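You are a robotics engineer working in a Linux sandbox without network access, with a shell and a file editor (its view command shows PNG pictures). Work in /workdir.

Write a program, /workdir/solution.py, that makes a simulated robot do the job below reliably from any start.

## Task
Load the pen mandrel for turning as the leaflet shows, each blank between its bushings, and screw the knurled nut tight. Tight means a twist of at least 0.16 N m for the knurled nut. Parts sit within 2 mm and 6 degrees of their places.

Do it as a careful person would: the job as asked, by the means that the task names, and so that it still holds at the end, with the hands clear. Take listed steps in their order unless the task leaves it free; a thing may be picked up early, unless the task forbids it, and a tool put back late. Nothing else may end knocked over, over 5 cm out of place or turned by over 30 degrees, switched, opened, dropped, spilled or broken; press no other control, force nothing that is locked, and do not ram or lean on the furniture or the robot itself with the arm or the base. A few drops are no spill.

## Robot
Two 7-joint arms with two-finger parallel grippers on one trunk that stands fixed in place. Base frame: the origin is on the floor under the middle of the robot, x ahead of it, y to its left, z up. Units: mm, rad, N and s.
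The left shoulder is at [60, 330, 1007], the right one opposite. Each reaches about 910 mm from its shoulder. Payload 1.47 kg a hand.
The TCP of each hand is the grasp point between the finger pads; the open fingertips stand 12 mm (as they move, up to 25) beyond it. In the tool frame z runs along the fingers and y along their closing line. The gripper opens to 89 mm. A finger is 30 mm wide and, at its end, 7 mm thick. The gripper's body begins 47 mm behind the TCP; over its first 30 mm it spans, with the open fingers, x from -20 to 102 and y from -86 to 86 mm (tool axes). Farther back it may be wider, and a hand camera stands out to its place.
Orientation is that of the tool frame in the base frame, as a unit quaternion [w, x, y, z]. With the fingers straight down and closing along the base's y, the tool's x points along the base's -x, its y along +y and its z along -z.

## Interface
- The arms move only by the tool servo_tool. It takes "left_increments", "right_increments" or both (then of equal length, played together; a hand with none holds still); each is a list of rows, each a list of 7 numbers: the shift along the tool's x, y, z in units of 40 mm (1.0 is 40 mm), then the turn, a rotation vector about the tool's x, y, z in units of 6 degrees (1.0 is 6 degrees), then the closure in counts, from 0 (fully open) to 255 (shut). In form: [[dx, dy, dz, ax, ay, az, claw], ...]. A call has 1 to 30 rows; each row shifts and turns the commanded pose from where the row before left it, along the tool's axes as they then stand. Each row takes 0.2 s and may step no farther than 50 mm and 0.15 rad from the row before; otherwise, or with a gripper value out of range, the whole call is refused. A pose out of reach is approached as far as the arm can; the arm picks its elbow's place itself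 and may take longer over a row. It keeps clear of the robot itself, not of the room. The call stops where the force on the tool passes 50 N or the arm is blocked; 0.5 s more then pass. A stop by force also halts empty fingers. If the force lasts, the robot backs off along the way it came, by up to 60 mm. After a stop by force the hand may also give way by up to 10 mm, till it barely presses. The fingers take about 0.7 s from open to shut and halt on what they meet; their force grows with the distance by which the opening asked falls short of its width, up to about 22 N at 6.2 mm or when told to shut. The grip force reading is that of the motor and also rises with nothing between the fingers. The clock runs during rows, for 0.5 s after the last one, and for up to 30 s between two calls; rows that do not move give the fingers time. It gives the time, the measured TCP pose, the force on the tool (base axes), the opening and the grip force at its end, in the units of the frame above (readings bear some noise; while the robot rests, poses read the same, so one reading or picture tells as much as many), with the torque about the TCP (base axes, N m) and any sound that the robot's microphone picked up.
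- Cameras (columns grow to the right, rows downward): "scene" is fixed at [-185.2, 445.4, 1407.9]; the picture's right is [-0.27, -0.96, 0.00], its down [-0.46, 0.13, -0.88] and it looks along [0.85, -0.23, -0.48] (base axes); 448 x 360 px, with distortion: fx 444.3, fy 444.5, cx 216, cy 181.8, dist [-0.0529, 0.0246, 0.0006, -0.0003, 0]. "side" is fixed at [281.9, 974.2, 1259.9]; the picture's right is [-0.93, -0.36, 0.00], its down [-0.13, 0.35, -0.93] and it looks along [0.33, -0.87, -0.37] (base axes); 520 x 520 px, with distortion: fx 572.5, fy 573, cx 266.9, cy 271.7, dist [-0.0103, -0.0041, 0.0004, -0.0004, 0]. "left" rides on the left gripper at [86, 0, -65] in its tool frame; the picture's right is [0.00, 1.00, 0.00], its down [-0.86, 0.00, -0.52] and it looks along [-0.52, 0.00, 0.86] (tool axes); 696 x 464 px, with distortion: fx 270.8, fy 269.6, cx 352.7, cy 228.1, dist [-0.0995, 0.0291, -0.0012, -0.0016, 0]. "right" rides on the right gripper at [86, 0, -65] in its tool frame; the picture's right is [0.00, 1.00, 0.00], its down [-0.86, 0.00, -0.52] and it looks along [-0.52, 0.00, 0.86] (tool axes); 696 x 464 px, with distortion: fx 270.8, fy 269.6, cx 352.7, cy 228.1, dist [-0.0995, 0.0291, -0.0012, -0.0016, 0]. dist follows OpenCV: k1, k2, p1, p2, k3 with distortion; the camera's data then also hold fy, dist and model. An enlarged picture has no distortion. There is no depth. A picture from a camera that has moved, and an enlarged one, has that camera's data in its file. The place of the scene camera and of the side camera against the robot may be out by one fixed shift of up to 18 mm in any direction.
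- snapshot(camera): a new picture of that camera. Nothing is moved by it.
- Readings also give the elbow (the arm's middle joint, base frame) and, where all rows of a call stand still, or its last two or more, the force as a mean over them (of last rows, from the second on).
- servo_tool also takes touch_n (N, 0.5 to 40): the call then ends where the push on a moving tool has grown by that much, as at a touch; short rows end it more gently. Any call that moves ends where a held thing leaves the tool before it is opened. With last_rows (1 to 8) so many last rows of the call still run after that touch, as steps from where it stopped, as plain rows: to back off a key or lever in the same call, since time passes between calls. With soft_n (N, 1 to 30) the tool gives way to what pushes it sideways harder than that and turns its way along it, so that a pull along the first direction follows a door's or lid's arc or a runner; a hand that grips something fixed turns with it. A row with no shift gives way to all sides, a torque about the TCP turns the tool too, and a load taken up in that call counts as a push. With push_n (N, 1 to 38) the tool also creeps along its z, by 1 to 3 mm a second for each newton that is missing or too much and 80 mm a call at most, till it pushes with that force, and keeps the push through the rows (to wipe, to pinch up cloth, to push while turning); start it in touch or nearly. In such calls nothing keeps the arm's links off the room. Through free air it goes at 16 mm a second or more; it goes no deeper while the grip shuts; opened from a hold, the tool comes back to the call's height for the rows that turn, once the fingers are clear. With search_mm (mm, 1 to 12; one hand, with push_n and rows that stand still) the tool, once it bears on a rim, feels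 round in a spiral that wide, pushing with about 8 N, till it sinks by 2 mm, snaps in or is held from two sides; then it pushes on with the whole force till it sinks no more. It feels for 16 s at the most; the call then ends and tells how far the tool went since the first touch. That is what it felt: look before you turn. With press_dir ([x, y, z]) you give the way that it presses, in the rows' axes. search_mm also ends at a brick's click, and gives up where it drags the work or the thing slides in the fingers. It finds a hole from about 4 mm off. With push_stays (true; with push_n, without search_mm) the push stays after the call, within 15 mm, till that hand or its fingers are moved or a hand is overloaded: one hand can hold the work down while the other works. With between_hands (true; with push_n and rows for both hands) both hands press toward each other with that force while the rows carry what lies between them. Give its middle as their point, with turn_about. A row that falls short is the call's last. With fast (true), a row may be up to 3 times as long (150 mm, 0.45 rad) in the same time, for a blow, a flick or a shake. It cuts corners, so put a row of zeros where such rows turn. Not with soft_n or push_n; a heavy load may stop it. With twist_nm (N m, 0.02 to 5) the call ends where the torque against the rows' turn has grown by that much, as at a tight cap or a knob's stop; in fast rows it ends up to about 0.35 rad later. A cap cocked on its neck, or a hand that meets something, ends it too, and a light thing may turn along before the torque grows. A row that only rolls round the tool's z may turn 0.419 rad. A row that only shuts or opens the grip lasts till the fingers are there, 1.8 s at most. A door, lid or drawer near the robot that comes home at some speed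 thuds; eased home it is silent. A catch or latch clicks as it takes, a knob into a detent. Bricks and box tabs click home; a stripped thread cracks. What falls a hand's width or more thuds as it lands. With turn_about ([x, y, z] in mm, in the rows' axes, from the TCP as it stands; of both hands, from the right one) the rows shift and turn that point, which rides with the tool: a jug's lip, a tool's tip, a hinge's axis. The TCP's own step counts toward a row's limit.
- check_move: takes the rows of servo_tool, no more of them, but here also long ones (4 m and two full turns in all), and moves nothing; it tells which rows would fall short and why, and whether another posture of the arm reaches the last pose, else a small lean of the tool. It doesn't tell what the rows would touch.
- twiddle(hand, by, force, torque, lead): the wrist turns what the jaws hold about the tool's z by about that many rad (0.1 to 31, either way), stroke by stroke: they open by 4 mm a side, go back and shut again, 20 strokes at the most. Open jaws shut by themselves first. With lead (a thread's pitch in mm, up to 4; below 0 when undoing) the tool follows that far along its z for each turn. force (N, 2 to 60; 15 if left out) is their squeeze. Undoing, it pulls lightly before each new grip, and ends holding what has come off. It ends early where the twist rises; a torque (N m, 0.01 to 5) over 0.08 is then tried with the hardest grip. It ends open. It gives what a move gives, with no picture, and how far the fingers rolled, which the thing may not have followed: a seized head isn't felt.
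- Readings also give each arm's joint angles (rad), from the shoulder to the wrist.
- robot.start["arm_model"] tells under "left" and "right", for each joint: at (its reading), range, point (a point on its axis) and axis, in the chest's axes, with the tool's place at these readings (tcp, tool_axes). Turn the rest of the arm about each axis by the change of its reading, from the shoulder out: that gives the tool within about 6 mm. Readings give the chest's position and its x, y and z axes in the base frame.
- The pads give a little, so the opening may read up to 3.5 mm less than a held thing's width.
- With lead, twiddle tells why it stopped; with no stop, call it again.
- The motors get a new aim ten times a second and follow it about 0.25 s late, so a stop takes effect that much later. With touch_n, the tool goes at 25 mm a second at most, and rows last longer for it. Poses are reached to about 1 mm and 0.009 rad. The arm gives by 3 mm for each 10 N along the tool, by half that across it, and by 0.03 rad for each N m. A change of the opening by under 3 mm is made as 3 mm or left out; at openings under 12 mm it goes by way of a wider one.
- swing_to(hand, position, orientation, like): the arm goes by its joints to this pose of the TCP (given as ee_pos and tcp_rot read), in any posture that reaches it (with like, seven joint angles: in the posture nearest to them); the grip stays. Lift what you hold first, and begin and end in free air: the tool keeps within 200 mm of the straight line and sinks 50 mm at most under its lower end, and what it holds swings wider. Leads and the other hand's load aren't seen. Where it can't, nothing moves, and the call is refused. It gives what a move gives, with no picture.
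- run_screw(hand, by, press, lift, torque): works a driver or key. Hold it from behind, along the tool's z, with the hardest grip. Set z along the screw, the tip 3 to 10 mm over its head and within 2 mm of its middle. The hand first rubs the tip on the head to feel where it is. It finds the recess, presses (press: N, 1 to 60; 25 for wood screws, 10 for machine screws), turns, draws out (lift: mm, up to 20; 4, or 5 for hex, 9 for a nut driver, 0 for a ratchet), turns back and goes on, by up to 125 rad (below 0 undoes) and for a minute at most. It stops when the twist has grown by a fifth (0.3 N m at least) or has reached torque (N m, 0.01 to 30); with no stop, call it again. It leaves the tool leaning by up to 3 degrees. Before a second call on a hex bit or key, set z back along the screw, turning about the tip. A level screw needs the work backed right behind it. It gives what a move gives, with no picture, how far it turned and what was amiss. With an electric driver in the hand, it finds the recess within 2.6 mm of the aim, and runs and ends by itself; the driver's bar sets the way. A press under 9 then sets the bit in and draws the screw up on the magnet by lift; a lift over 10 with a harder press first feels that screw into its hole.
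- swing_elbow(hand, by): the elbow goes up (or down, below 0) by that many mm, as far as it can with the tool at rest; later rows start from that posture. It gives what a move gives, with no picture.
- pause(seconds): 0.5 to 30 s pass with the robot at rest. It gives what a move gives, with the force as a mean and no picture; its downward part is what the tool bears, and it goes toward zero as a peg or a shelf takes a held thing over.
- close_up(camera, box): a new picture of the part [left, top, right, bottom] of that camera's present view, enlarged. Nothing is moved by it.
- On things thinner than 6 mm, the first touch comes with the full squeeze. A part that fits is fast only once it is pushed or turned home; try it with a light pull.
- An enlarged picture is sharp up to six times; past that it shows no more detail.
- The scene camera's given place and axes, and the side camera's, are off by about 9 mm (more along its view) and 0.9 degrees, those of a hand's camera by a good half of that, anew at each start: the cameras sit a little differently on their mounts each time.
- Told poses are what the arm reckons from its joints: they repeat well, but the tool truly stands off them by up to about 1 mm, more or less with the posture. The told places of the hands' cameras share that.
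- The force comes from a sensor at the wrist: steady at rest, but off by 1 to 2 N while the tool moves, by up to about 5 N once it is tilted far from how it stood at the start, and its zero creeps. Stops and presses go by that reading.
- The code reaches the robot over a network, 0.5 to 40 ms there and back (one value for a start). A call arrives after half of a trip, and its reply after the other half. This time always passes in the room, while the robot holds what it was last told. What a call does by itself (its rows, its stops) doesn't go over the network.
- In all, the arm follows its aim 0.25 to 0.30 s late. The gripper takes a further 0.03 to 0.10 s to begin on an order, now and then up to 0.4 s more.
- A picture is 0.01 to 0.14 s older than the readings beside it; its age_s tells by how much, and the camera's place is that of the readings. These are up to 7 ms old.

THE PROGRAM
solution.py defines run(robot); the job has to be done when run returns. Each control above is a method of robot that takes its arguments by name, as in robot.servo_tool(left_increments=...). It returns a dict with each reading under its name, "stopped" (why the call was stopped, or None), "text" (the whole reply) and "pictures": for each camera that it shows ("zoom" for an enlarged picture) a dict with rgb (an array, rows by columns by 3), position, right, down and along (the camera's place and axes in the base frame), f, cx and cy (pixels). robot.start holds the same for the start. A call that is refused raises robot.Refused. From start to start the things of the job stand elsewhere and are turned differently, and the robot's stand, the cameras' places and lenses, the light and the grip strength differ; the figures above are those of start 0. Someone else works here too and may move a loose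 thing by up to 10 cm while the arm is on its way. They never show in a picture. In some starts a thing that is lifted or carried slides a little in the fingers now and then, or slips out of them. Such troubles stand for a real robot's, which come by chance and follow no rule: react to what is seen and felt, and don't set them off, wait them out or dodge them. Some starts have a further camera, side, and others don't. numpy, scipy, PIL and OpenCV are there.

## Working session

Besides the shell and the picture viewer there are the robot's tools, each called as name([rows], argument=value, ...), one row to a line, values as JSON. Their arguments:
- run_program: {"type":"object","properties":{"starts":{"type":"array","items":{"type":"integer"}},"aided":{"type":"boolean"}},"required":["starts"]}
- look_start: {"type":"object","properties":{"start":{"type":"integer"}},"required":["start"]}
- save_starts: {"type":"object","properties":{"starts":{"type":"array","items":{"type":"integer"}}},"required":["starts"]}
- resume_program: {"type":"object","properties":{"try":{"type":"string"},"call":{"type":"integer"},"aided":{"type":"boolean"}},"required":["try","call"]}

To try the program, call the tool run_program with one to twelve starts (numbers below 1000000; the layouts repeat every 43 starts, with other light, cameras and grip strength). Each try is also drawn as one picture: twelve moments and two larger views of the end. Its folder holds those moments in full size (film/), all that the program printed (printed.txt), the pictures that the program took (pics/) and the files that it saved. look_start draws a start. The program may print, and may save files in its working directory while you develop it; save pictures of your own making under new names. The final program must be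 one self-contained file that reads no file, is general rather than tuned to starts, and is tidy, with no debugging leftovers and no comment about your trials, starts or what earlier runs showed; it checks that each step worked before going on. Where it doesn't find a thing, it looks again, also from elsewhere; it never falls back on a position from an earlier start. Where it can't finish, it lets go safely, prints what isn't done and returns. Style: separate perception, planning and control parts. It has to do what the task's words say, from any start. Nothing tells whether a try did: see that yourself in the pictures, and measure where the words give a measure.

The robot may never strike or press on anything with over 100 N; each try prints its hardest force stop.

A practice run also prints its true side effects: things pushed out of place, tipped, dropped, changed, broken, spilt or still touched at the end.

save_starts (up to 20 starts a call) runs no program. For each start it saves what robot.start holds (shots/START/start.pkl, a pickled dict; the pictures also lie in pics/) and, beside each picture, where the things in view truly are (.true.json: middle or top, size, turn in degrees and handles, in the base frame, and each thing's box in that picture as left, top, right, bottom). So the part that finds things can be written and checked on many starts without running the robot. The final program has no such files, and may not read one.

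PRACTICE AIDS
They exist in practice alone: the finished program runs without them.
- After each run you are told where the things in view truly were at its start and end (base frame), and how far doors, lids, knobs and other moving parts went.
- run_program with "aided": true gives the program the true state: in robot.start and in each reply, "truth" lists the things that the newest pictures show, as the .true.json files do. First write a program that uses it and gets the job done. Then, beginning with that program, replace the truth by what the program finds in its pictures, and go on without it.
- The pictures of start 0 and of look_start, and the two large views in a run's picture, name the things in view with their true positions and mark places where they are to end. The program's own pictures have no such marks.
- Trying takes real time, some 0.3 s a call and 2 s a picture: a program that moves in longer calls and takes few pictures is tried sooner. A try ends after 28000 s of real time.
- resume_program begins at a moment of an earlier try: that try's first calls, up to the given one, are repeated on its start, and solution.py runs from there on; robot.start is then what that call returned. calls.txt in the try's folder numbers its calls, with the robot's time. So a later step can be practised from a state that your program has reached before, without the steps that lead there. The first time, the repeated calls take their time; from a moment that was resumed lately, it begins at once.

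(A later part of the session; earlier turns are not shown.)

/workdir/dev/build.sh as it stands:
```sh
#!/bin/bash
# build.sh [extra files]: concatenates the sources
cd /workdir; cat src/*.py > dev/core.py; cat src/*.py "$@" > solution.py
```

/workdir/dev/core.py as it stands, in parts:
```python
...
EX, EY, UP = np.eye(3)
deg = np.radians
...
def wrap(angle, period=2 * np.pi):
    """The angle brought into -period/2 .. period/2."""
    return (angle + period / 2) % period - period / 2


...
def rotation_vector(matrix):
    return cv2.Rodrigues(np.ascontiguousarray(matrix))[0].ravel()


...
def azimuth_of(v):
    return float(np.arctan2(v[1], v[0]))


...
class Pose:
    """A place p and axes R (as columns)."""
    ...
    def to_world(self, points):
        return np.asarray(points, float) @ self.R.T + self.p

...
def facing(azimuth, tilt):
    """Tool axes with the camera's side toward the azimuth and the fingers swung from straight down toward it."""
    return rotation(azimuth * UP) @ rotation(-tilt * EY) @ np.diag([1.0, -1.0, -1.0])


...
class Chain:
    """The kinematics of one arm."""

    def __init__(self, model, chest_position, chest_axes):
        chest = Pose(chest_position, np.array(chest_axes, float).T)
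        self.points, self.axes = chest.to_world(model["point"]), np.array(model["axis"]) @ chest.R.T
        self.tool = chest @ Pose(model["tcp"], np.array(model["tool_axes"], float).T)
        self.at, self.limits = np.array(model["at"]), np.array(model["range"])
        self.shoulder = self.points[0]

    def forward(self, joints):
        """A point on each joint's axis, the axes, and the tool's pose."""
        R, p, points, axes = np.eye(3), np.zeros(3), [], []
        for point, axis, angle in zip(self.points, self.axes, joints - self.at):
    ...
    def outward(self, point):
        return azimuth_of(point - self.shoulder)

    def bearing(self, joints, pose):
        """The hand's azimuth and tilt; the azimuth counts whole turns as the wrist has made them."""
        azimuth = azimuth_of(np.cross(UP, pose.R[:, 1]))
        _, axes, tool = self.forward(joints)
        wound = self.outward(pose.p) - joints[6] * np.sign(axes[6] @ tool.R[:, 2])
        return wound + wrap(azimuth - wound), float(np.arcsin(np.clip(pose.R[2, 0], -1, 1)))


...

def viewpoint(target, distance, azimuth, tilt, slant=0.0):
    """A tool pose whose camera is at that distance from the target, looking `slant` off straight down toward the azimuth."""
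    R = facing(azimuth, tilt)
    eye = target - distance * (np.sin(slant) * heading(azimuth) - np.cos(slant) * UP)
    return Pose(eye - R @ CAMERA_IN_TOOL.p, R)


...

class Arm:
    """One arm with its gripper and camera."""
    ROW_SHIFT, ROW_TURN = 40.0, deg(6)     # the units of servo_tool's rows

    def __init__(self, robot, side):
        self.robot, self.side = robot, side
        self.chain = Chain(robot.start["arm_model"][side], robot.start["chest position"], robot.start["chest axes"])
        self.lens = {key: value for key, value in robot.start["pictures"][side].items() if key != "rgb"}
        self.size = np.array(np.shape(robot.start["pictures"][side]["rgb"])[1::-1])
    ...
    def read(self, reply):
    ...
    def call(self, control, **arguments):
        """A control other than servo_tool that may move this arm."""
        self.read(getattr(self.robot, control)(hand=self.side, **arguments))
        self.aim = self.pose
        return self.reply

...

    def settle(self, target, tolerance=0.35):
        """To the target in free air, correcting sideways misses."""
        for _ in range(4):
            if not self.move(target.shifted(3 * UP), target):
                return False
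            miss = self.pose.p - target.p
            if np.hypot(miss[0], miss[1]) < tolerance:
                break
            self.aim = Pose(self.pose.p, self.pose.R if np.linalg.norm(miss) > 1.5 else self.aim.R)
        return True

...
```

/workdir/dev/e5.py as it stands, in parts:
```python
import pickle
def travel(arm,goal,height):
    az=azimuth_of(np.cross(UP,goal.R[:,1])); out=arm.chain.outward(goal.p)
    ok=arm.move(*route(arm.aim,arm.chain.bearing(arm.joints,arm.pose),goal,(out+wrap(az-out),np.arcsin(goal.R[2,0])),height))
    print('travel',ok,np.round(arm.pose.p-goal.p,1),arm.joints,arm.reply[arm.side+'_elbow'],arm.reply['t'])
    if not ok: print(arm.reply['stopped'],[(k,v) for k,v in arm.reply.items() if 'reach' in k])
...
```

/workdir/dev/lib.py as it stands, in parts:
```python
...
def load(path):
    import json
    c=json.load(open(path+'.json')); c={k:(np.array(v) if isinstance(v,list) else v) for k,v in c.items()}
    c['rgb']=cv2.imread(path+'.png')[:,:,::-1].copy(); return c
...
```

```bash
cd /workdir; python3 - <<'E'
s=open('src/40_kinematics.py').read()
a=s.index('    def bearing(self'); b=s.index('def viewpoint')
s=s[:a]+'''    def seed(self, pose):
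        """Joint angles of the elbow-up posture, roughly right for the pose."""
        joints = np.array([0.0, 0.4, 0.0, 1.6, 0.0, 1.0, 0.0])
        wrist = pose.to_world([0, 0, -self.WRIST_BACK])
        joints[0] = self.outward(wrist) * np.sign(self.axes[0, 2])
        _, axes, tool = self.forward(joints)
        joints[6] = wrap(hand_azimuth(pose) - self.outward(wrist)) * -np.sign(axes[6] @ tool.R[:, 2])
        return joints

    def solve(self, pose, joints=None):
        """Joint angles for the pose with the elbow up, clear of the joints' ends; None if there are none."""
        joints = self.seed(pose) if joints is None else joints.copy()
        low, high = self.limits[:, 0] + self.MARGIN, self.limits[:, 1] - self.MARGIN
        for _ in range(40):
            points, axes, tool = self.forward(joints)
            error = np.r_[(pose.p - tool.p) / 300, rotation_vector(pose.R @ tool.R.T)]
            jacobian = np.vstack([np.cross(axes, tool.p - points).T / 300, axes.T])
            step = np.linalg.solve(jacobian.T @ jacobian + np.diag(self.POSTURE + 2e-4), jacobian.T @ error - self.POSTURE * joints)
            joints = np.clip(joints + step * min(1.0, 0.4 / max(np.abs(step).max(), 1e-9)), low, high)
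            if np.abs(step).max() < 2e-3:
                break
        return joints if np.linalg.norm(error) < 0.006 else None


def hand_azimuth(pose):
    return azimuth_of(np.cross(UP, pose.R[:, 1]))


'''+s[b:]
s=s.replace('''    """The kinematics of one arm."""
''','''    """The kinematics of one arm."""
    WRIST_BACK = 247.0                                          # from the TCP along the tool
    MARGIN = np.array([0.3, 0.2, 0.3, 0.22, 0.3, 0.25, 0.3])    # kept from each joint's ends
    POSTURE = np.array([0, 0, 4e-4, 0, 4e-5, 0, 0])             # how firmly each joint is drawn to zero
''')
open('src/40_kinematics.py','w').write(s)
s=open('src/50_control.py').read()
s=s.replace('''class Arm:''','''def matrix_quaternion(R):
    vector = rotation_vector(R)
    angle = np.linalg.norm(vector)
    return [float(np.cos(angle / 2)), *(vector / max(angle, 1e-9) * np.sin(angle / 2)).tolist()]


class Arm:''')
s=s.replace('''    def settle(self''','''    def swing(self, pose, joints):
        """By the joints to a pose in free air; True if the arm got there."""
        try:
            self.call("swing_to", position=pose.p.tolist(), orientation=matrix_quaternion(pose.R), like=joints.tolist())
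        except self.robot.Refused as e:
            print('REFUSED',e)
            return False
        return not self.reply["stopped"] and np.linalg.norm(self.pose.p - pose.p) < 10

    def settle(self''')
open('src/50_control.py','w').write(s)
s=open('dev/e5.py').read()
a=s.index('def travel'); b=s.index('def run')
s=s[:a]+'''TRAVEL_HEIGHT=290
def travel(arm,goal,height):
    q=arm.chain.solve(goal)
    if q is None: print('no ik'); return
    ok=arm.swing(goal,q)
    print('travel',ok,np.round(arm.pose.p-goal.p,1),np.round(q,2),np.round(arm.joints-q,2),arm.reply[arm.side+'_elbow'],arm.reply['t'])
    if not ok: print(arm.reply['text'])
'''+s[b:]
open('dev/e5.py','w').write(s)
E
dev/build.sh dev/e5.py; cat > dev/t_ik.py <<'E'
import sys,pickle,time; sys.path.insert(0,'dev')
from core import *
np.set_printoptions(precision=2,suppress=True,linewidth=200)
d=pickle.load(open('shots/0/start.pkl','rb'))
c=Chain(d['arm_model']['left'],d['chest position'],d['chest axes'])
t=time.time()
for p in [(373,429,765),(450,400,765),(663,308,830),(663,308,1045),(885,173,785),(885,173,1045)]:
    for tilt in (0,45,60):
        row=''
        for az in range(-165,166,15):
            q=c.solve(Pose(p,facing(c.outward(np.array(p))+deg(az),deg(tilt))))
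            row+='.' if q is None else str(int(min(9,abs(q[2])*10)))
        print(p,tilt,row,c.solve(Pose(p,facing(c.outward(np.array(p)),deg(tilt)))),c.solve(Pose(p,facing(c.outward(np.array(p))+1,deg(tilt)))))
print(time.time()-t)
E
python3 dev/t_ik.py
```

```text
(373, 429, 765) 0 .000000000000000000000. [-0.31 -0.   -0.    2.76  0.    0.38  0.  ] [-0.31 -0.    0.    2.76  0.    0.38  1.  ]
(373, 429, 765) 45 ....00000.....00000.... None [ 0.06  0.09 -0.01  2.76 -1.48  0.77  2.72]
(373, 429, 765) 60 ....................... None None
(450, 400, 765) 0 .000000000000000000000. [-0.18  0.17 -0.    2.52  0.    0.45  0.  ] [-0.18  0.17  0.    2.52  0.    0.45  1.  ]
(450, 400, 765) 45 ...000000..0..000000... [-0.18  0.51  0.    2.91 -0.   -1.07  0.  ] [ 0.13  0.23 -0.02  2.56 -1.48  0.75  2.63]
(450, 400, 765) 60 ....00...........00.... None None
(663, 308, 830) 0 .000000000000000000000. [ 0.04  0.59 -0.    1.62 -0.    0.93  0.  ] [ 0.04  0.59 -0.    1.62 -0.    0.93  1.  ]
(663, 308, 830) 45 ...00000000000000000... [ 0.04  0.48  0.    2.3  -0.   -0.42  0.  ] [ 0.27  0.52 -0.05  1.9  -1.15  0.77  2.08]
(663, 308, 830) 60 ....000000000000000.... [ 0.04  0.64  0.    2.33 -0.   -0.87  0.  ] [ 0.36  0.58 -0.06  1.9  -1.42  0.96  2.36]
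(663, 308, 1045) 0 .000000000000000000000. [ 0.04  0.47 -0.    1.19 -0.    1.48  0.  ] [ 0.04  0.47 -0.    1.19 -0.    1.48  1.  ]
(663, 308, 1045) 45 ....000000000000000.... [ 0.04 -0.01 -0.    2.19  0.    0.17 -0.  ] [ 0.28  0.21 -0.02  1.75 -0.87  1.05  1.63]
(663, 308, 1045) 60 ....000000000000000.... [ 0.04  0.03 -0.    2.36 -0.   -0.29  0.  ] [ 0.35  0.22 -0.02  1.84 -1.19  1.11  1.89]
(885, 173, 785) 0 ....................... None None
(885, 173, 785) 45 .........01010......... [0.19 1.23 0.   1.   0.   0.12 0.  ] None
(885, 173, 785) 60 .........160611........ [ 0.19  1.29  0.    1.09 -0.   -0.29  0.  ] None
(885, 173, 1045) 0 ....................... None None
(885, 173, 1045) 45 ..........000.......... [ 0.19  0.89 -0.    0.86 -0.    0.6   0.  ] None
(885, 173, 1045) 60 .........00000......... [ 0.19  0.79  0.    1.22  0.    0.09 -0.  ] None
1.9323639869689941
```

run_program(starts=[0,1])

```text
start 0: the program ran to its end; ended at 26 s after 29 calls; force stops 0; side effects: none; picture: runs/011_start0/film.png
truly, at the start (base frame, mm): spacer middle [503.0, 310.0, 737.0], turned 5.0 degrees; steel bushing middle [477.0, 468.0, 754.0], turned 27.0 degrees; long pen blank middle [732.0, 272.0, 753.0], turned 45.0 degrees; brass bushing middle [496.0, 441.0, 758.0], turned -68.0 degrees; short pen blank middle [744.0, 165.0, 769.0], turned -108.0 degrees; black bushing middle [523.0, 396.0, 754.0], turned -45.0 degrees; spacer middle [473.0, 363.0, 737.0], turned -66.0 degrees; knurled nut middle [559.0, 433.0, 752.0], turned -45.0 degrees
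truly, at the end (base frame, mm): spacer middle [503.0, 310.0, 737.0], turned 5.0 degrees; steel bushing middle [477.0, 468.0, 754.0], turned 27.0 degrees; long pen blank middle [732.0, 272.0, 753.0], turned 45.0 degrees; brass bushing middle [496.0, 441.0, 758.0], turned -68.0 degrees; short pen blank middle [744.0, 165.0, 769.0], turned -108.0 degrees; black bushing middle [523.0, 396.0, 754.0], turned -45.0 degrees; spacer middle [473.0, 363.0, 737.0], turned -66.0 degrees; knurled nut middle [559.0, 433.0, 752.0], turned -45.0 degrees; bushing board middle [505.0, 450.0, 743.0], turned -45.0 degrees; kit tray middle [363.0, 624.0, 748.0], turned -45.0 degrees; mandrel leaflet middle [839.0, 375.0, 863.0], turned -41.0 degrees
travel True [ 0.1 -0.2  0.1] [ 0.03  0.1  -0.    1.78  0.    0.91  0.  ] [-0.05  0.    0.05 -0.   -0.01  0.    0.01] [140.8, 328.9, 1292.9] 5.0
0 (array([656.57, 308.2 , 749.37]), np.float64(135.13757737837582))
travel True [ 0.2 -0.   0.1] [ 0.38  0.18 -0.01  1.76 -0.75  1.18  1.67] [-0.07  0.    0.08 -0.   -0.01  0.01  0.01] [158.0, 295.0, 1286.0] 10.4
1 (array([659.44, 302.67, 746.4 ]), np.float64(134.90131507065996))
travel True [-0.   0.2  0.3] [ 0.01 -0.2   0.02  2.49 -0.12 -0.03  0.12] [-0.01 -0.    0.01 -0.   -0.01  0.01  0.01] [53.1, 329.0, 1305.0] 13.3
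2 (array([655.37, 309.25, 746.34]), np.float64(134.9275495324832))
travel True [0.6 0.2 0.5] [-0.31  0.17  0.01  1.78  0.76  1.16 -1.67] [ 0.08  0.   -0.08 -0.    0.01  0.01 -0.  ] [157.1, 357.0, 1286.9] 16.4
3 (array([658.61, 315.55, 747.37]), np.float64(134.97311919635342))
travel True [0.3 0.3 0.2] [-0.    0.44 -0.    1.15 -0.    1.56 -1.08] [ 0.01 -0.   -0.01 -0.    0.   -0.   -0.  ] [231.0, 328.9, 1250.9] 18.2
4 (array([659.9 , 312.67, 750.61]), np.float64(135.14087722824007))
travel True [-0.4 -0.1  0.3] [ 0.05  0.44 -0.    1.13 -0.    1.57  1.07] [ 0.03  0.   -0.05 -0.    0.02  0.01 -0.01] [232.9, 317.9, 1249.0] 21.7
5 (array([660.98, 304.54, 749.96]), np.float64(135.24170153134736))
cal [662.98028813 309.16238402 745.724574  ] 135.19266346008635 [ 2.47127687e+00 -3.90856607e+00  3.14569889e+00  7.77354549e-03
 -7.89722824e-03 -3.59498829e-03] [0.24577448 0.22442294 0.44820635 0.34870914 0.19644524 0.33476923]
no ik
travel True [-0.2  0.2 -0.1] [ 0.28  0.08 -0.    1.77 -0.28  1.16  1.16] [-0.01 -0.    0.01  0.   -0.   -0.01  0.  ] [130.9, 309.9, 1295.1] 23.8
travel True [-0.7  0.1  0.2] [-0.   -0.45  0.01  2.31 -0.23  1.08  0.88] [-0.01 -0.    0.01  0.    0.01 -0.   -0.01] [-20.9, 328.1, 1293.2] 25.6

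start 1: the program ran to its end; ended at 27 s after 30 calls; force stops 0; side effects: none; picture: runs/011_start1/film.png
truly, at the start (base frame, mm): spacer middle [649.0, -134.0, 752.0], turned 5.0 degrees; steel bushing middle [569.0, -71.0, 754.0], turned -77.0 degrees; long pen blank middle [783.0, -382.0, 774.0], turned -129.0 degrees; brass bushing middle [580.0, -120.0, 758.0], turned -77.0 degrees; short pen blank middle [751.0, -455.0, 769.0], turned -116.0 degrees; black bushing middle [592.0, -221.0, 738.0], turned 14.0 degrees; spacer middle [578.0, -369.0, 737.0], turned 137.0 degrees; knurled nut middle [649.0, -172.0, 752.0], turned 94.0 degrees
truly, at the end (base frame, mm): spacer middle [649.0, -134.0, 752.0], turned 5.0 degrees; steel bushing middle [569.0, -71.0, 754.0], turned -77.0 degrees; long pen blank middle [783.0, -382.0, 774.0], turned -129.0 degrees; brass bushing middle [580.0, -120.0, 758.0], turned -77.0 degrees; short pen blank middle [751.0, -455.0, 769.0], turned -116.0 degrees; black bushing middle [592.0, -221.0, 738.0], turned 14.0 degrees; spacer middle [578.0, -369.0, 737.0], turned 137.0 degrees; knurled nut middle [649.0, -172.0, 752.0], turned 94.0 degrees; bushing board middle [605.0, -114.0, 743.0], turned -77.0 degrees; blank stand middle [764.0, -428.0, 743.0], turned -116.0 degrees; mandrel leaflet middle [951.0, -187.0, 863.0], turned -85.0 degrees
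38]), np.float64(89.55871205757775))
travel True [ 0.5 -0.2  0.5] [-0.19  0.27  0.02  1.65  0.75  1.15 -1.62] [-0.05  0.    0.06 -0.   -0.02 -0.    0.01] [187.0, -357.0, 1274.9] 10.2
1 (array([ 680.58, -249.64,  745.88]), np.float64(89.64646270231583))
travel True [-0.  -0.6 -0. ] [ 0.1  -0.11  0.01  2.41 -0.11 -0.03  0.11] [-0.09  0.    0.1   0.    0.08 -0.   -0.06] [78.1, -324.0, 1303.9] 13.2
2 (array([ 685.16, -243.43,  745.4 ]), np.float64(89.73665094661581))
travel True [0.1 0.1 0.2] [ 0.47  0.3  -0.02  1.61 -0.74  1.19  1.65] [ 0.03 -0.   -0.04  0.    0.01 -0.01 -0.  ] [180.9, -266.9, 1271.2] 15.9
3 (array([ 692.01, -243.82,  745.6 ]), np.float64(89.70059917728909))
travel True [0.1 0.1 0.6] [ 0.16  0.67  0.    0.78 -0.    1.69  1.09] [-0.02 -0.    0.04  0.   -0.03 -0.    0.01] [280.1, -297.1, 1205.1] 17.9
4 (array([ 690.46, -244.22,  747.1 ]), np.float64(89.44747717078191))
travel True [-0.2 -0.4  0.2] [ 0.11  0.66  0.    0.8  -0.    1.68 -1.05] [-0.04  0.    0.07 -0.   -0.04  0.    0.02] [280.1, -308.9, 1207.0] 21.2
5 (array([ 681.96, -250.41,  747.07]), np.float64(89.43945549384942))
cal [ 687.98911978 -249.98309016  747.73103857] 89.99461303411074 [ 3.30242462 -1.06123726 -1.0697939   0.00390002  0.00812709 -0.0068322 ] [0.17284606 0.20289932 0.19041997 0.18506258 0.16765402 0.26157075]
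travel True [ 0.6  0.9 -0.1] [-0.23 -0.03  0.    1.93  0.08  0.96 -0.27] [ 0.13  0.   -0.13 -0.   -0.    0.    0.  ] [103.0, -341.1, 1300.9] 24.3
travel True [ 0.  -0.6  0.9] [ 0.17 -0.05 -0.    1.95 -0.06  0.95  0.2 ] [-0.09 -0.    0.09 -0.    0.01  0.01 -0.01] [97.0, -323.0, 1302.0] 26.6
REFUSED it found no way there; nothing moved
travel False [   0.  -190.6    0.9] [ 0.53  0.18 -0.01  1.67 -0.17  1.04  0.59] [-0.45 -0.23  0.09  0.28  0.12 -0.09 -0.4 ] [97.0, -323.0, 1302.0] 26.6
t: 26.6
left_ee_pos: [390.7, -28.0, 1132.2]
left_tcp_rot: [0.0, -0.001, 1.0, 0.0]
left_ft_force: [0.2, 0.1, -0.1]
left_torque: [-0.02, 0.03, 0.0]
left_opening: 88.7
left_finger_force: 0.1
left_joint angles: [0.74, 0.061, 0.091, 1.494, -0.005, 1.587, -2.311]
left_elbow: [109.1, 278.8, 1295.9]
right_ee_pos: [584.8, -250.6, 1051.3]
right_tcp_rot: [-0.001, 0.989, -0.001, 0.147]
right_ft_force: [-0.2, -0.1, 0.0]
right_torque: [0.02, -0.03, 0.0]
right_opening: 88.7
right_finger_force: 0.0
right_joint angles: [0.08, -0.051, 0.086, 1.948, -0.051, 0.955, 0.19]
right_elbow: [97.0, -323.0, 1302.0]
chest position: [-0.1, 0.0, 1006.9]
chest axes: [[1.0, 0.0, 0.0], [0.0, 1.0, 0.0], [0.0, 0.0, 1.0]]
```

```bash
cd /workdir && ls -la . src dev runs | head -100 && cat src/00_head.py src/10_geometry.py src/20_models.py
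```

```text
.:
total 80
drwxr-xr-x  9 agent agent  4096 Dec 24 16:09 .
drwxr-xr-x 22 root  root   4096 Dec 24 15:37 ..
drwxr-xr-x  2 agent agent  4096 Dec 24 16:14 dev
-rw-r--r--  1 agent agent   627 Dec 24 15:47 mont.py
drwxr-xr-x  2 agent agent  4096 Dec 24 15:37 pics
drwxr-xr-x 12 agent agent  4096 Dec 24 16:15 runs
drwxr-xr-x 50 agent agent  4096 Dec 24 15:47 shots
-rw-r--r--  1 agent agent 35826 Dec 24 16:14 solution.py
drwxr-xr-x  2 agent agent  4096 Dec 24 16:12 src
drwxr-xr-x  3 agent agent  4096 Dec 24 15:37 start0
-rw-r--r--  1 agent agent   539 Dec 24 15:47 summ.py
drwxr-xr-x  2 agent agent  4096 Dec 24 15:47 v

dev:
total 96
drwxr-xr-x 2 agent agent  4096 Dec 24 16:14 .
drwxr-xr-x 9 agent agent  4096 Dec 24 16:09 ..
-rwxr-xr-x 1 agent agent   136 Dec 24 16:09 build.sh
-rw-r--r-- 1 agent agent  3357 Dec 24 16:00 cal_geo.py
-rw-r--r-- 1 agent agent 34037 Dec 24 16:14 core.py
-rw-r--r-- 1 agent agent   747 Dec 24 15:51 e1.py
-rw-r--r-- 1 agent agent  1552 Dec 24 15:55 e2.py
-rw-r--r-- 1 agent agent  1080 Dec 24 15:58 e3.py
-rw-r--r-- 1 agent agent   877 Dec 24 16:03 e4.py
-rw-r--r-- 1 agent agent  1789 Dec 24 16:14 e5.py
-rw-r--r-- 1 agent agent   176 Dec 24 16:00 h3.npy
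-rw-r--r-- 1 agent agent  3818 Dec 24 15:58 lib.py
-rw-r--r-- 1 agent agent  1404 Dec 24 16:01 prof.py
-rw-r--r-- 1 agent agent   749 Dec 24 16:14 t_ik.py
-rw-r--r-- 1 agent agent   355 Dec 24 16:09 t_rough.py
-rw-r--r-- 1 agent agent   233 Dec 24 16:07 truth.py

runs:
total 48
drwxr-xr-x 12 agent agent 4096 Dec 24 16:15 .
drwxr-xr-x  9 agent agent 4096 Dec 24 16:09 ..
drwxr-xr-x  4 agent agent 4096 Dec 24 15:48 004_start3
drwxr-xr-x  4 agent agent 4096 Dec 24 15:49 005_start3
drwxr-xr-x  4 agent agent 4096 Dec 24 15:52 006_start3
drwxr-xr-x  4 agent agent 4096 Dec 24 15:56 007_start3
drwxr-xr-x  4 agent agent 4096 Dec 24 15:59 008_start3
drwxr-xr-x  4 agent agent 4096 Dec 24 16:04 009_start3
drwxr-xr-x  4 agent agent 4096 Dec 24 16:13 010_start0
drwxr-xr-x  4 agent agent 4096 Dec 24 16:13 010_start1
drwxr-xr-x  4 agent agent 4096 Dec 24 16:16 011_start0
drwxr-xr-x  4 agent agent 4096 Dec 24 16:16 011_start1

src:
total 56
drwxr-xr-x 2 agent agent 4096 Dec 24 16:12 .
drwxr-xr-x 9 agent agent 4096 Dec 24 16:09 ..
-rw-r--r-- 1 agent agent  607 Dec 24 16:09 00_head.py
-rw-r--r-- 1 agent agent 5536 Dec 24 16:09 10_geometry.py
-rw-r--r-- 1 agent agent 6100 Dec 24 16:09 20_models.py
-rw-r--r-- 1 agent agent 8922 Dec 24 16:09 30_pictures.py
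-rw-r--r-- 1 agent agent 4014 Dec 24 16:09 32_mandrel.py
-rw-r--r-- 1 agent agent 3367 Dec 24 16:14 40_kinematics.py
-rw-r--r-- 1 agent agent 5491 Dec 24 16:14 50_control.py
"""Load a pen mandrel as its leaflet shows and screw the knurled nut tight.

The leaflet's order, from the collar up: spacer, steel bushing (step up), long blank,
brass bushing, short blank, black bushing (step down), spacer, knurled nut (boss down).

Sections: geometry, the kit and the hand as models, perception, planning, control, the job.
Units are mm, rad and N, in the robot's base frame unless a name says otherwise.
"""
from dataclasses import dataclass, field
from functools import cached_property

import cv2
import numpy as np
from scipy import ndimage
from scipy.optimize import least_squares


# ======================================================================================
# Geometry
# ======================================================================================

EX, EY, UP = np.eye(3)
deg = np.radians


def unit(v):
    v = np.asarray(v, float)
    return v / np.linalg.norm(v, axis=-1, keepdims=True)


def wrap(angle, period=2 * np.pi):
    """The angle brought into -period/2 .. period/2."""
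    return (angle + period / 2) % period - period / 2


def rotation(vector):
    return cv2.Rodrigues(np.asarray(vector, float))[0]


def rotation_vector(matrix):
    return cv2.Rodrigues(np.ascontiguousarray(matrix))[0].ravel()


def heading(azimuth):
    return np.array([np.cos(azimuth), np.sin(azimuth), 0.0])


def azimuth_of(v):
    return float(np.arctan2(v[1], v[0]))


def flat_distance(a, b):
    return float(np.hypot(a[0] - b[0], a[1] - b[1]))


def grid(*axes):
    """All combinations of the given values, one a row."""
    return np.stack(np.meshgrid(*axes, indexing="ij"), -1).reshape(-1, len(axes)).astype(float)


def span(half, step):
    return np.arange(-np.floor(half / step), np.floor(half / step) + 0.5) * step


class Pose:
    """A place p and axes R (as columns)."""

    def __init__(self, p, R=None):
        self.p = np.array(p, float)
        self.R = np.eye(3) if R is None else np.array(R, float)

    def __matmul__(self, other):
        return Pose(self.p + self.R @ other.p, self.R @ other.R)

    def inverse(self):
        return Pose(-self.R.T @ self.p, self.R.T)

    def to_world(self, points):
        return np.asarray(points, float) @ self.R.T + self.p

    def to_local(self, points):
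        return (np.asarray(points, float) - self.p) @ self.R

    def shifted(self, shift):
        return Pose(self.p + shift, self.R)

    def at_height(self, z):
        return Pose([self.p[0], self.p[1], z], self.R)

    def nudged(self, change, axes=np.eye(3)):
        """Shifted by change[:3] and turned about its own origin by change[3:], both in `axes`."""
        return Pose(self.p + axes @ change[:3], rotation(axes @ change[3:]) @ self.R)

    @property
    def yaw(self):
        return azimuth_of(self.R[:, 0])


def yawed(p, yaw):
    return Pose(p, rotation(yaw * UP))


class Box:
    def __init__(self, pose, half):
        self.pose, self.half = pose, np.array(half, float)

    @classmethod
    def between(cls, low, high):
        low, high = np.minimum(low, high), np.maximum(low, high)
        return cls(Pose((low + high) / 2), (high - low) / 2)

    def placed(self, pose):
        return Box(pose @ self.pose, self.half)

    def distance(self, points):
        """Signed distance of the points from the surface."""
        over = np.abs(self.pose.to_local(points)) - self.half
        return np.linalg.norm(np.maximum(over, 0), axis=-1) + np.minimum(over.max(-1), 0)

    def hides(self, points, eye):
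        """Which of the points have this box between themselves and the eye."""
        start = self.pose.to_local(eye)
        way = self.pose.to_local(points) - start + 1e-9
        a, b = (-self.half - start) / way, (self.half - start) / way
        enter, leave = np.minimum(a, b).max(-1), np.maximum(a, b).min(-1)
        return (enter < leave) & (leave > 0) & (enter < 1)

    def surface(self, step):
        ticks = [np.linspace(-h, h, int(np.ceil(2 * h / step)) + 1) for h in self.half]
        points = grid(*ticks)
        return self.pose.to_world(points[(np.abs(points) > self.half - 1e-6).any(1)])


class Cylinder:
    """Round about the z axis of its pose, which lies in its middle."""

    def __init__(self, pose, radius, half_length):
        self.pose, self.half = pose, np.array([radius, radius, half_length], float)

    def placed(self, pose):
        return Cylinder(pose @ self.pose, self.half[0], self.half[2])

    def distance(self, points):
        local = self.pose.to_local(points)
        over = np.stack([np.hypot(local[..., 0], local[..., 1]), np.abs(local[..., 2])], -1) - self.half[1:]
        return np.linalg.norm(np.maximum(over, 0), axis=-1) + np.minimum(over.max(-1), 0)


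def circle(radius, z, count, centre=(0, 0)):
    """Points on a level circle, and their tangents."""
    a = (np.arange(count) + 0.5) * 2 * np.pi / count
    points = np.stack([centre[0] + radius * np.cos(a), centre[1] + radius * np.sin(a), np.full(count, z)], 1)
    return points, np.stack([-np.sin(a), np.cos(a), np.zeros(count)], 1)


def segment(a, b, count):
    """Points on a straight line, and their tangents."""
    a, b = np.array(a, float), np.array(b, float)
    share = (np.arange(count)[:, None] + 0.5) / count
    return a + share * (b - a), np.tile(unit(b - a), (count, 1))


def rectangle(half_x, half_y, z, step):
    corners = [(half_x, half_y, z), (-half_x, half_y, z), (-half_x, -half_y, z), (half_x, -half_y, z)]
    return joined(segment(a, b, max(2, round(np.linalg.norm(np.subtract(a, b)) / step)))
                  for a, b in zip(corners, corners[1:] + corners[:1]))


def flanks(radius, z0, z1, eye, count):
    """The two outlines of an upright cylinder as seen from the eye."""
    distance = np.hypot(eye[0], eye[1])
    if distance < 1.5 * radius:
        return np.zeros((0, 3)), np.zeros((0, 3))
    ends = [radius * heading(azimuth_of(eye) + side * np.arccos(radius / distance)) for side in (-1, 1)]
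    return joined(segment(end + z0 * UP, end + z1 * UP, count) for end in ends)


def joined(curves):
    points, tangents = zip(*curves)
    return np.concatenate(points), np.concatenate(tangents)


# ======================================================================================
# Models: the kit and the hand
# ======================================================================================

BENCH_HEIGHT = 730.0    # only where the search begins; heights are then taken from the mandrel
BOARD_THICKNESS = 15.0


@dataclass(frozen=True, eq=False)
class Kind:
    """A kind of part. Its frame lies in its middle, with z pointing up once it is on the mandrel."""
    name: str
    colour: str
    barrels: tuple      # (radius or half width, from z, to z), z from the lower end
    bore: float
    rims: tuple         # (radius, z) of the circles that show as edges
    band: tuple         # (from z, to z) of the stretch that the fingers hold and that the stack bears on
    square: bool = False
    reversible: bool = True

    @property
    def length(self):
        return self.barrels[-1][2]

    @property
    def radius(self):
        return max(barrel[0] for barrel in self.barrels)

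    def level(self, z):
        """A height above the lower end as a z in the part's frame."""
        return z - self.length / 2

    def solid(self):
        if self.square:
            return Box(Pose([0, 0, 0]), [self.radius, self.radius, self.length / 2])
        return Cylinder(Pose([0, 0, 0]), self.radius, self.length / 2)

    def contains(self, points, skin=0.25):
        r, z = np.hypot(points[..., 0], points[..., 1]), points[..., 2] + self.length / 2
        across = np.abs(points[..., :2]).max(-1) if self.square else r
        inside = np.zeros(r.shape, bool)
        for radius, z0, z1 in self.barrels:
            inside |= (across < radius - skin) & (z > z0 + skin) & (z < z1 - skin)
        return inside & (r > self.bore + skin)

    def unhidden(self, points, eye):
        steps = np.geomspace(0.5, self.length + 2 * self.radius, 28)[:, None, None]
        return ~self.contains(points + steps * unit(eye - points)).any(0)

    def edges(self, eye, step):
        """Points and tangents of the edges that show from the eye, in the part's frame."""
        curves = [circle(r, self.level(z), max(10, round(2 * np.pi * r / step))) for r, z in self.rims]
        for radius, z0, z1 in self.barrels:
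            z0, z1, count = self.level(z0), self.level(z1), max(2, round((z1 - z0) / step))
            if self.square:
                curves += [rectangle(radius, radius, z, step) for z in (z0, z1)]
                curves += [segment((x, y, z0), (x, y, z1), count) for x, y in grid([-radius, radius], [-radius, radius])]
            else:
                curves.append(flanks(radius, z0, z1, eye, count))
        points, tangents = joined(curves)
        seen = self.unhidden(points, eye)
        return points[seen], tangents[seen]


SPACER = Kind("spacer", "white", ((7.5, 0, 14),), 4.2,
              ((7.5, 0.3), (7.5, 13.7), (4.2, 0.7), (4.2, 13.3)), (0, 14))
STEEL_BUSHING = Kind("steel bushing", "steel", ((7, 0, 12), (5.7, 12, 17), (5.1, 17, 19)), 4.3,
                     ((7, 0.3), (7, 11.6), (5.1, 19), (4.45, 19), (4.3, 0.4)), (0, 12), reversible=False)
BRASS_BUSHING = Kind("brass bushing", "brass", ((5.1, 0, 2), (5.7, 2, 7), (8.5, 7, 19), (5.7, 19, 24), (5.1, 24, 26)), 4.3,
                     ((5.1, 0), (4.45, 0), (8.5, 7.4), (8.5, 18.6), (5.1, 26), (4.45, 26)), (7, 19))
BLACK_BUSHING = Kind("black bushing", "black", ((5.1, 0, 2), (5.7, 2, 7), (8, 7, 19)), 4.3,
                     ((5.1, 0), (4.45, 0), (8, 7.3), (8, 18.7), (4.3, 18.6)), (7, 19), reversible=False)
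LONG_BLANK = Kind("long blank", "red", ((11, 0, 58),), 6.1, ((6.4, 0), (6.4, 58)), (0, 58), square=True)
SHORT_BLANK = Kind("short blank", "pale wood", ((11, 0, 48),), 6.1, ((6.4, 0), (6.4, 48)), (0, 48), square=True)
NUT = Kind("knurled nut", "brass", ((7.5, 0, 4), (12.8, 4, 15)), 4.25,
           ((7.5, 0), (4.25, 0), (12.8, 4.8), (12.8, 14.0), (4.25, 15)), (4, 15), reversible=False)

STACK = (SPACER, STEEL_BUSHING, LONG_BLANK, BRASS_BUSHING, SHORT_BLANK, BLACK_BUSHING, SPACER, NUT)
KINDS = tuple(dict.fromkeys(STACK))


class Mandrel:
    """Its frame lies on the base's top, under the rod, with x along the base's long side."""
    BASE = (60.0, 40.0)
    BASE_THICKNESS = 20.0
    SCREWS = grid([-48, 48], [-28, 28], [0])
    SCREW_RADIUS = 4.0
    FLANGE = (16.0, 4.0)
    COLLAR = (11.0, 12.0)
    ROD_RADIUS = 4.0
    TIP = (3.0, 193.4)
    PITCH = 1.25
    LANDMARKS = np.vstack([SCREWS, [0, 0, TIP[1]]])

    @classmethod
    def edges(cls, eye, step):
        curves = [rectangle(*cls.BASE, -0.5, 3 * step), circle(*cls.FLANGE, round(50 / step)), circle(*cls.TIP, round(40 / step))]
        curves += [circle(cls.SCREW_RADIUS, 0, round(25 / step), screw[:2]) for screw in cls.SCREWS]
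        return joined(curves)


class RodTip:
    """The rod's flat end, in a frame at its middle."""

    @staticmethod
    def edges(eye, step):
        return circle(Mandrel.TIP[0], 0, 48)


FULL_OPENING = 88.8
FINGER_HALF_WIDTH = 15.0
CAMERA_IN_TOOL = Pose([86, 0, -65], np.array([[0, 1, 0], [-0.857, 0, -0.515], [-0.515, 0, 0.857]]).T)


def fingertip_reach(opening):
    """How far the fingertips stand beyond the TCP; they swing on 55 mm links."""
    sideways = 35.5 - (FULL_OPENING - opening) / 2
    return float(np.sqrt(55.0 ** 2 - sideways ** 2) - 30.0)


def finger_boxes(opening):
    """Pads, their backs and the linkage, in the tool frame."""
    tip, gap, boxes = fingertip_reach(opening), opening / 2, []
    for side in (-1, 1):
        boxes += [Box.between([-15, side * gap, tip - 40], [15, side * (gap + 7), tip]),
                  Box.between([-9, side * (gap + 7), tip - 45], [9, side * (gap + 14), tip - 9]),
                  Box.between([-16, side * (gap + 3), -50], [16, side * (gap + 18), tip - 38]),
                  Box.between([-8, side * (gap + 14), -62], [8, side * (55 + 0.7 * gap), tip - 48])]
    return boxes


def facing(azimuth, tilt):
    """Tool axes with the camera's side toward the azimuth and the fingers swung from straight down toward it."""
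    return rotation(azimuth * UP) @ rotation(-tilt * EY) @ np.diag([1.0, -1.0, -1.0])
```

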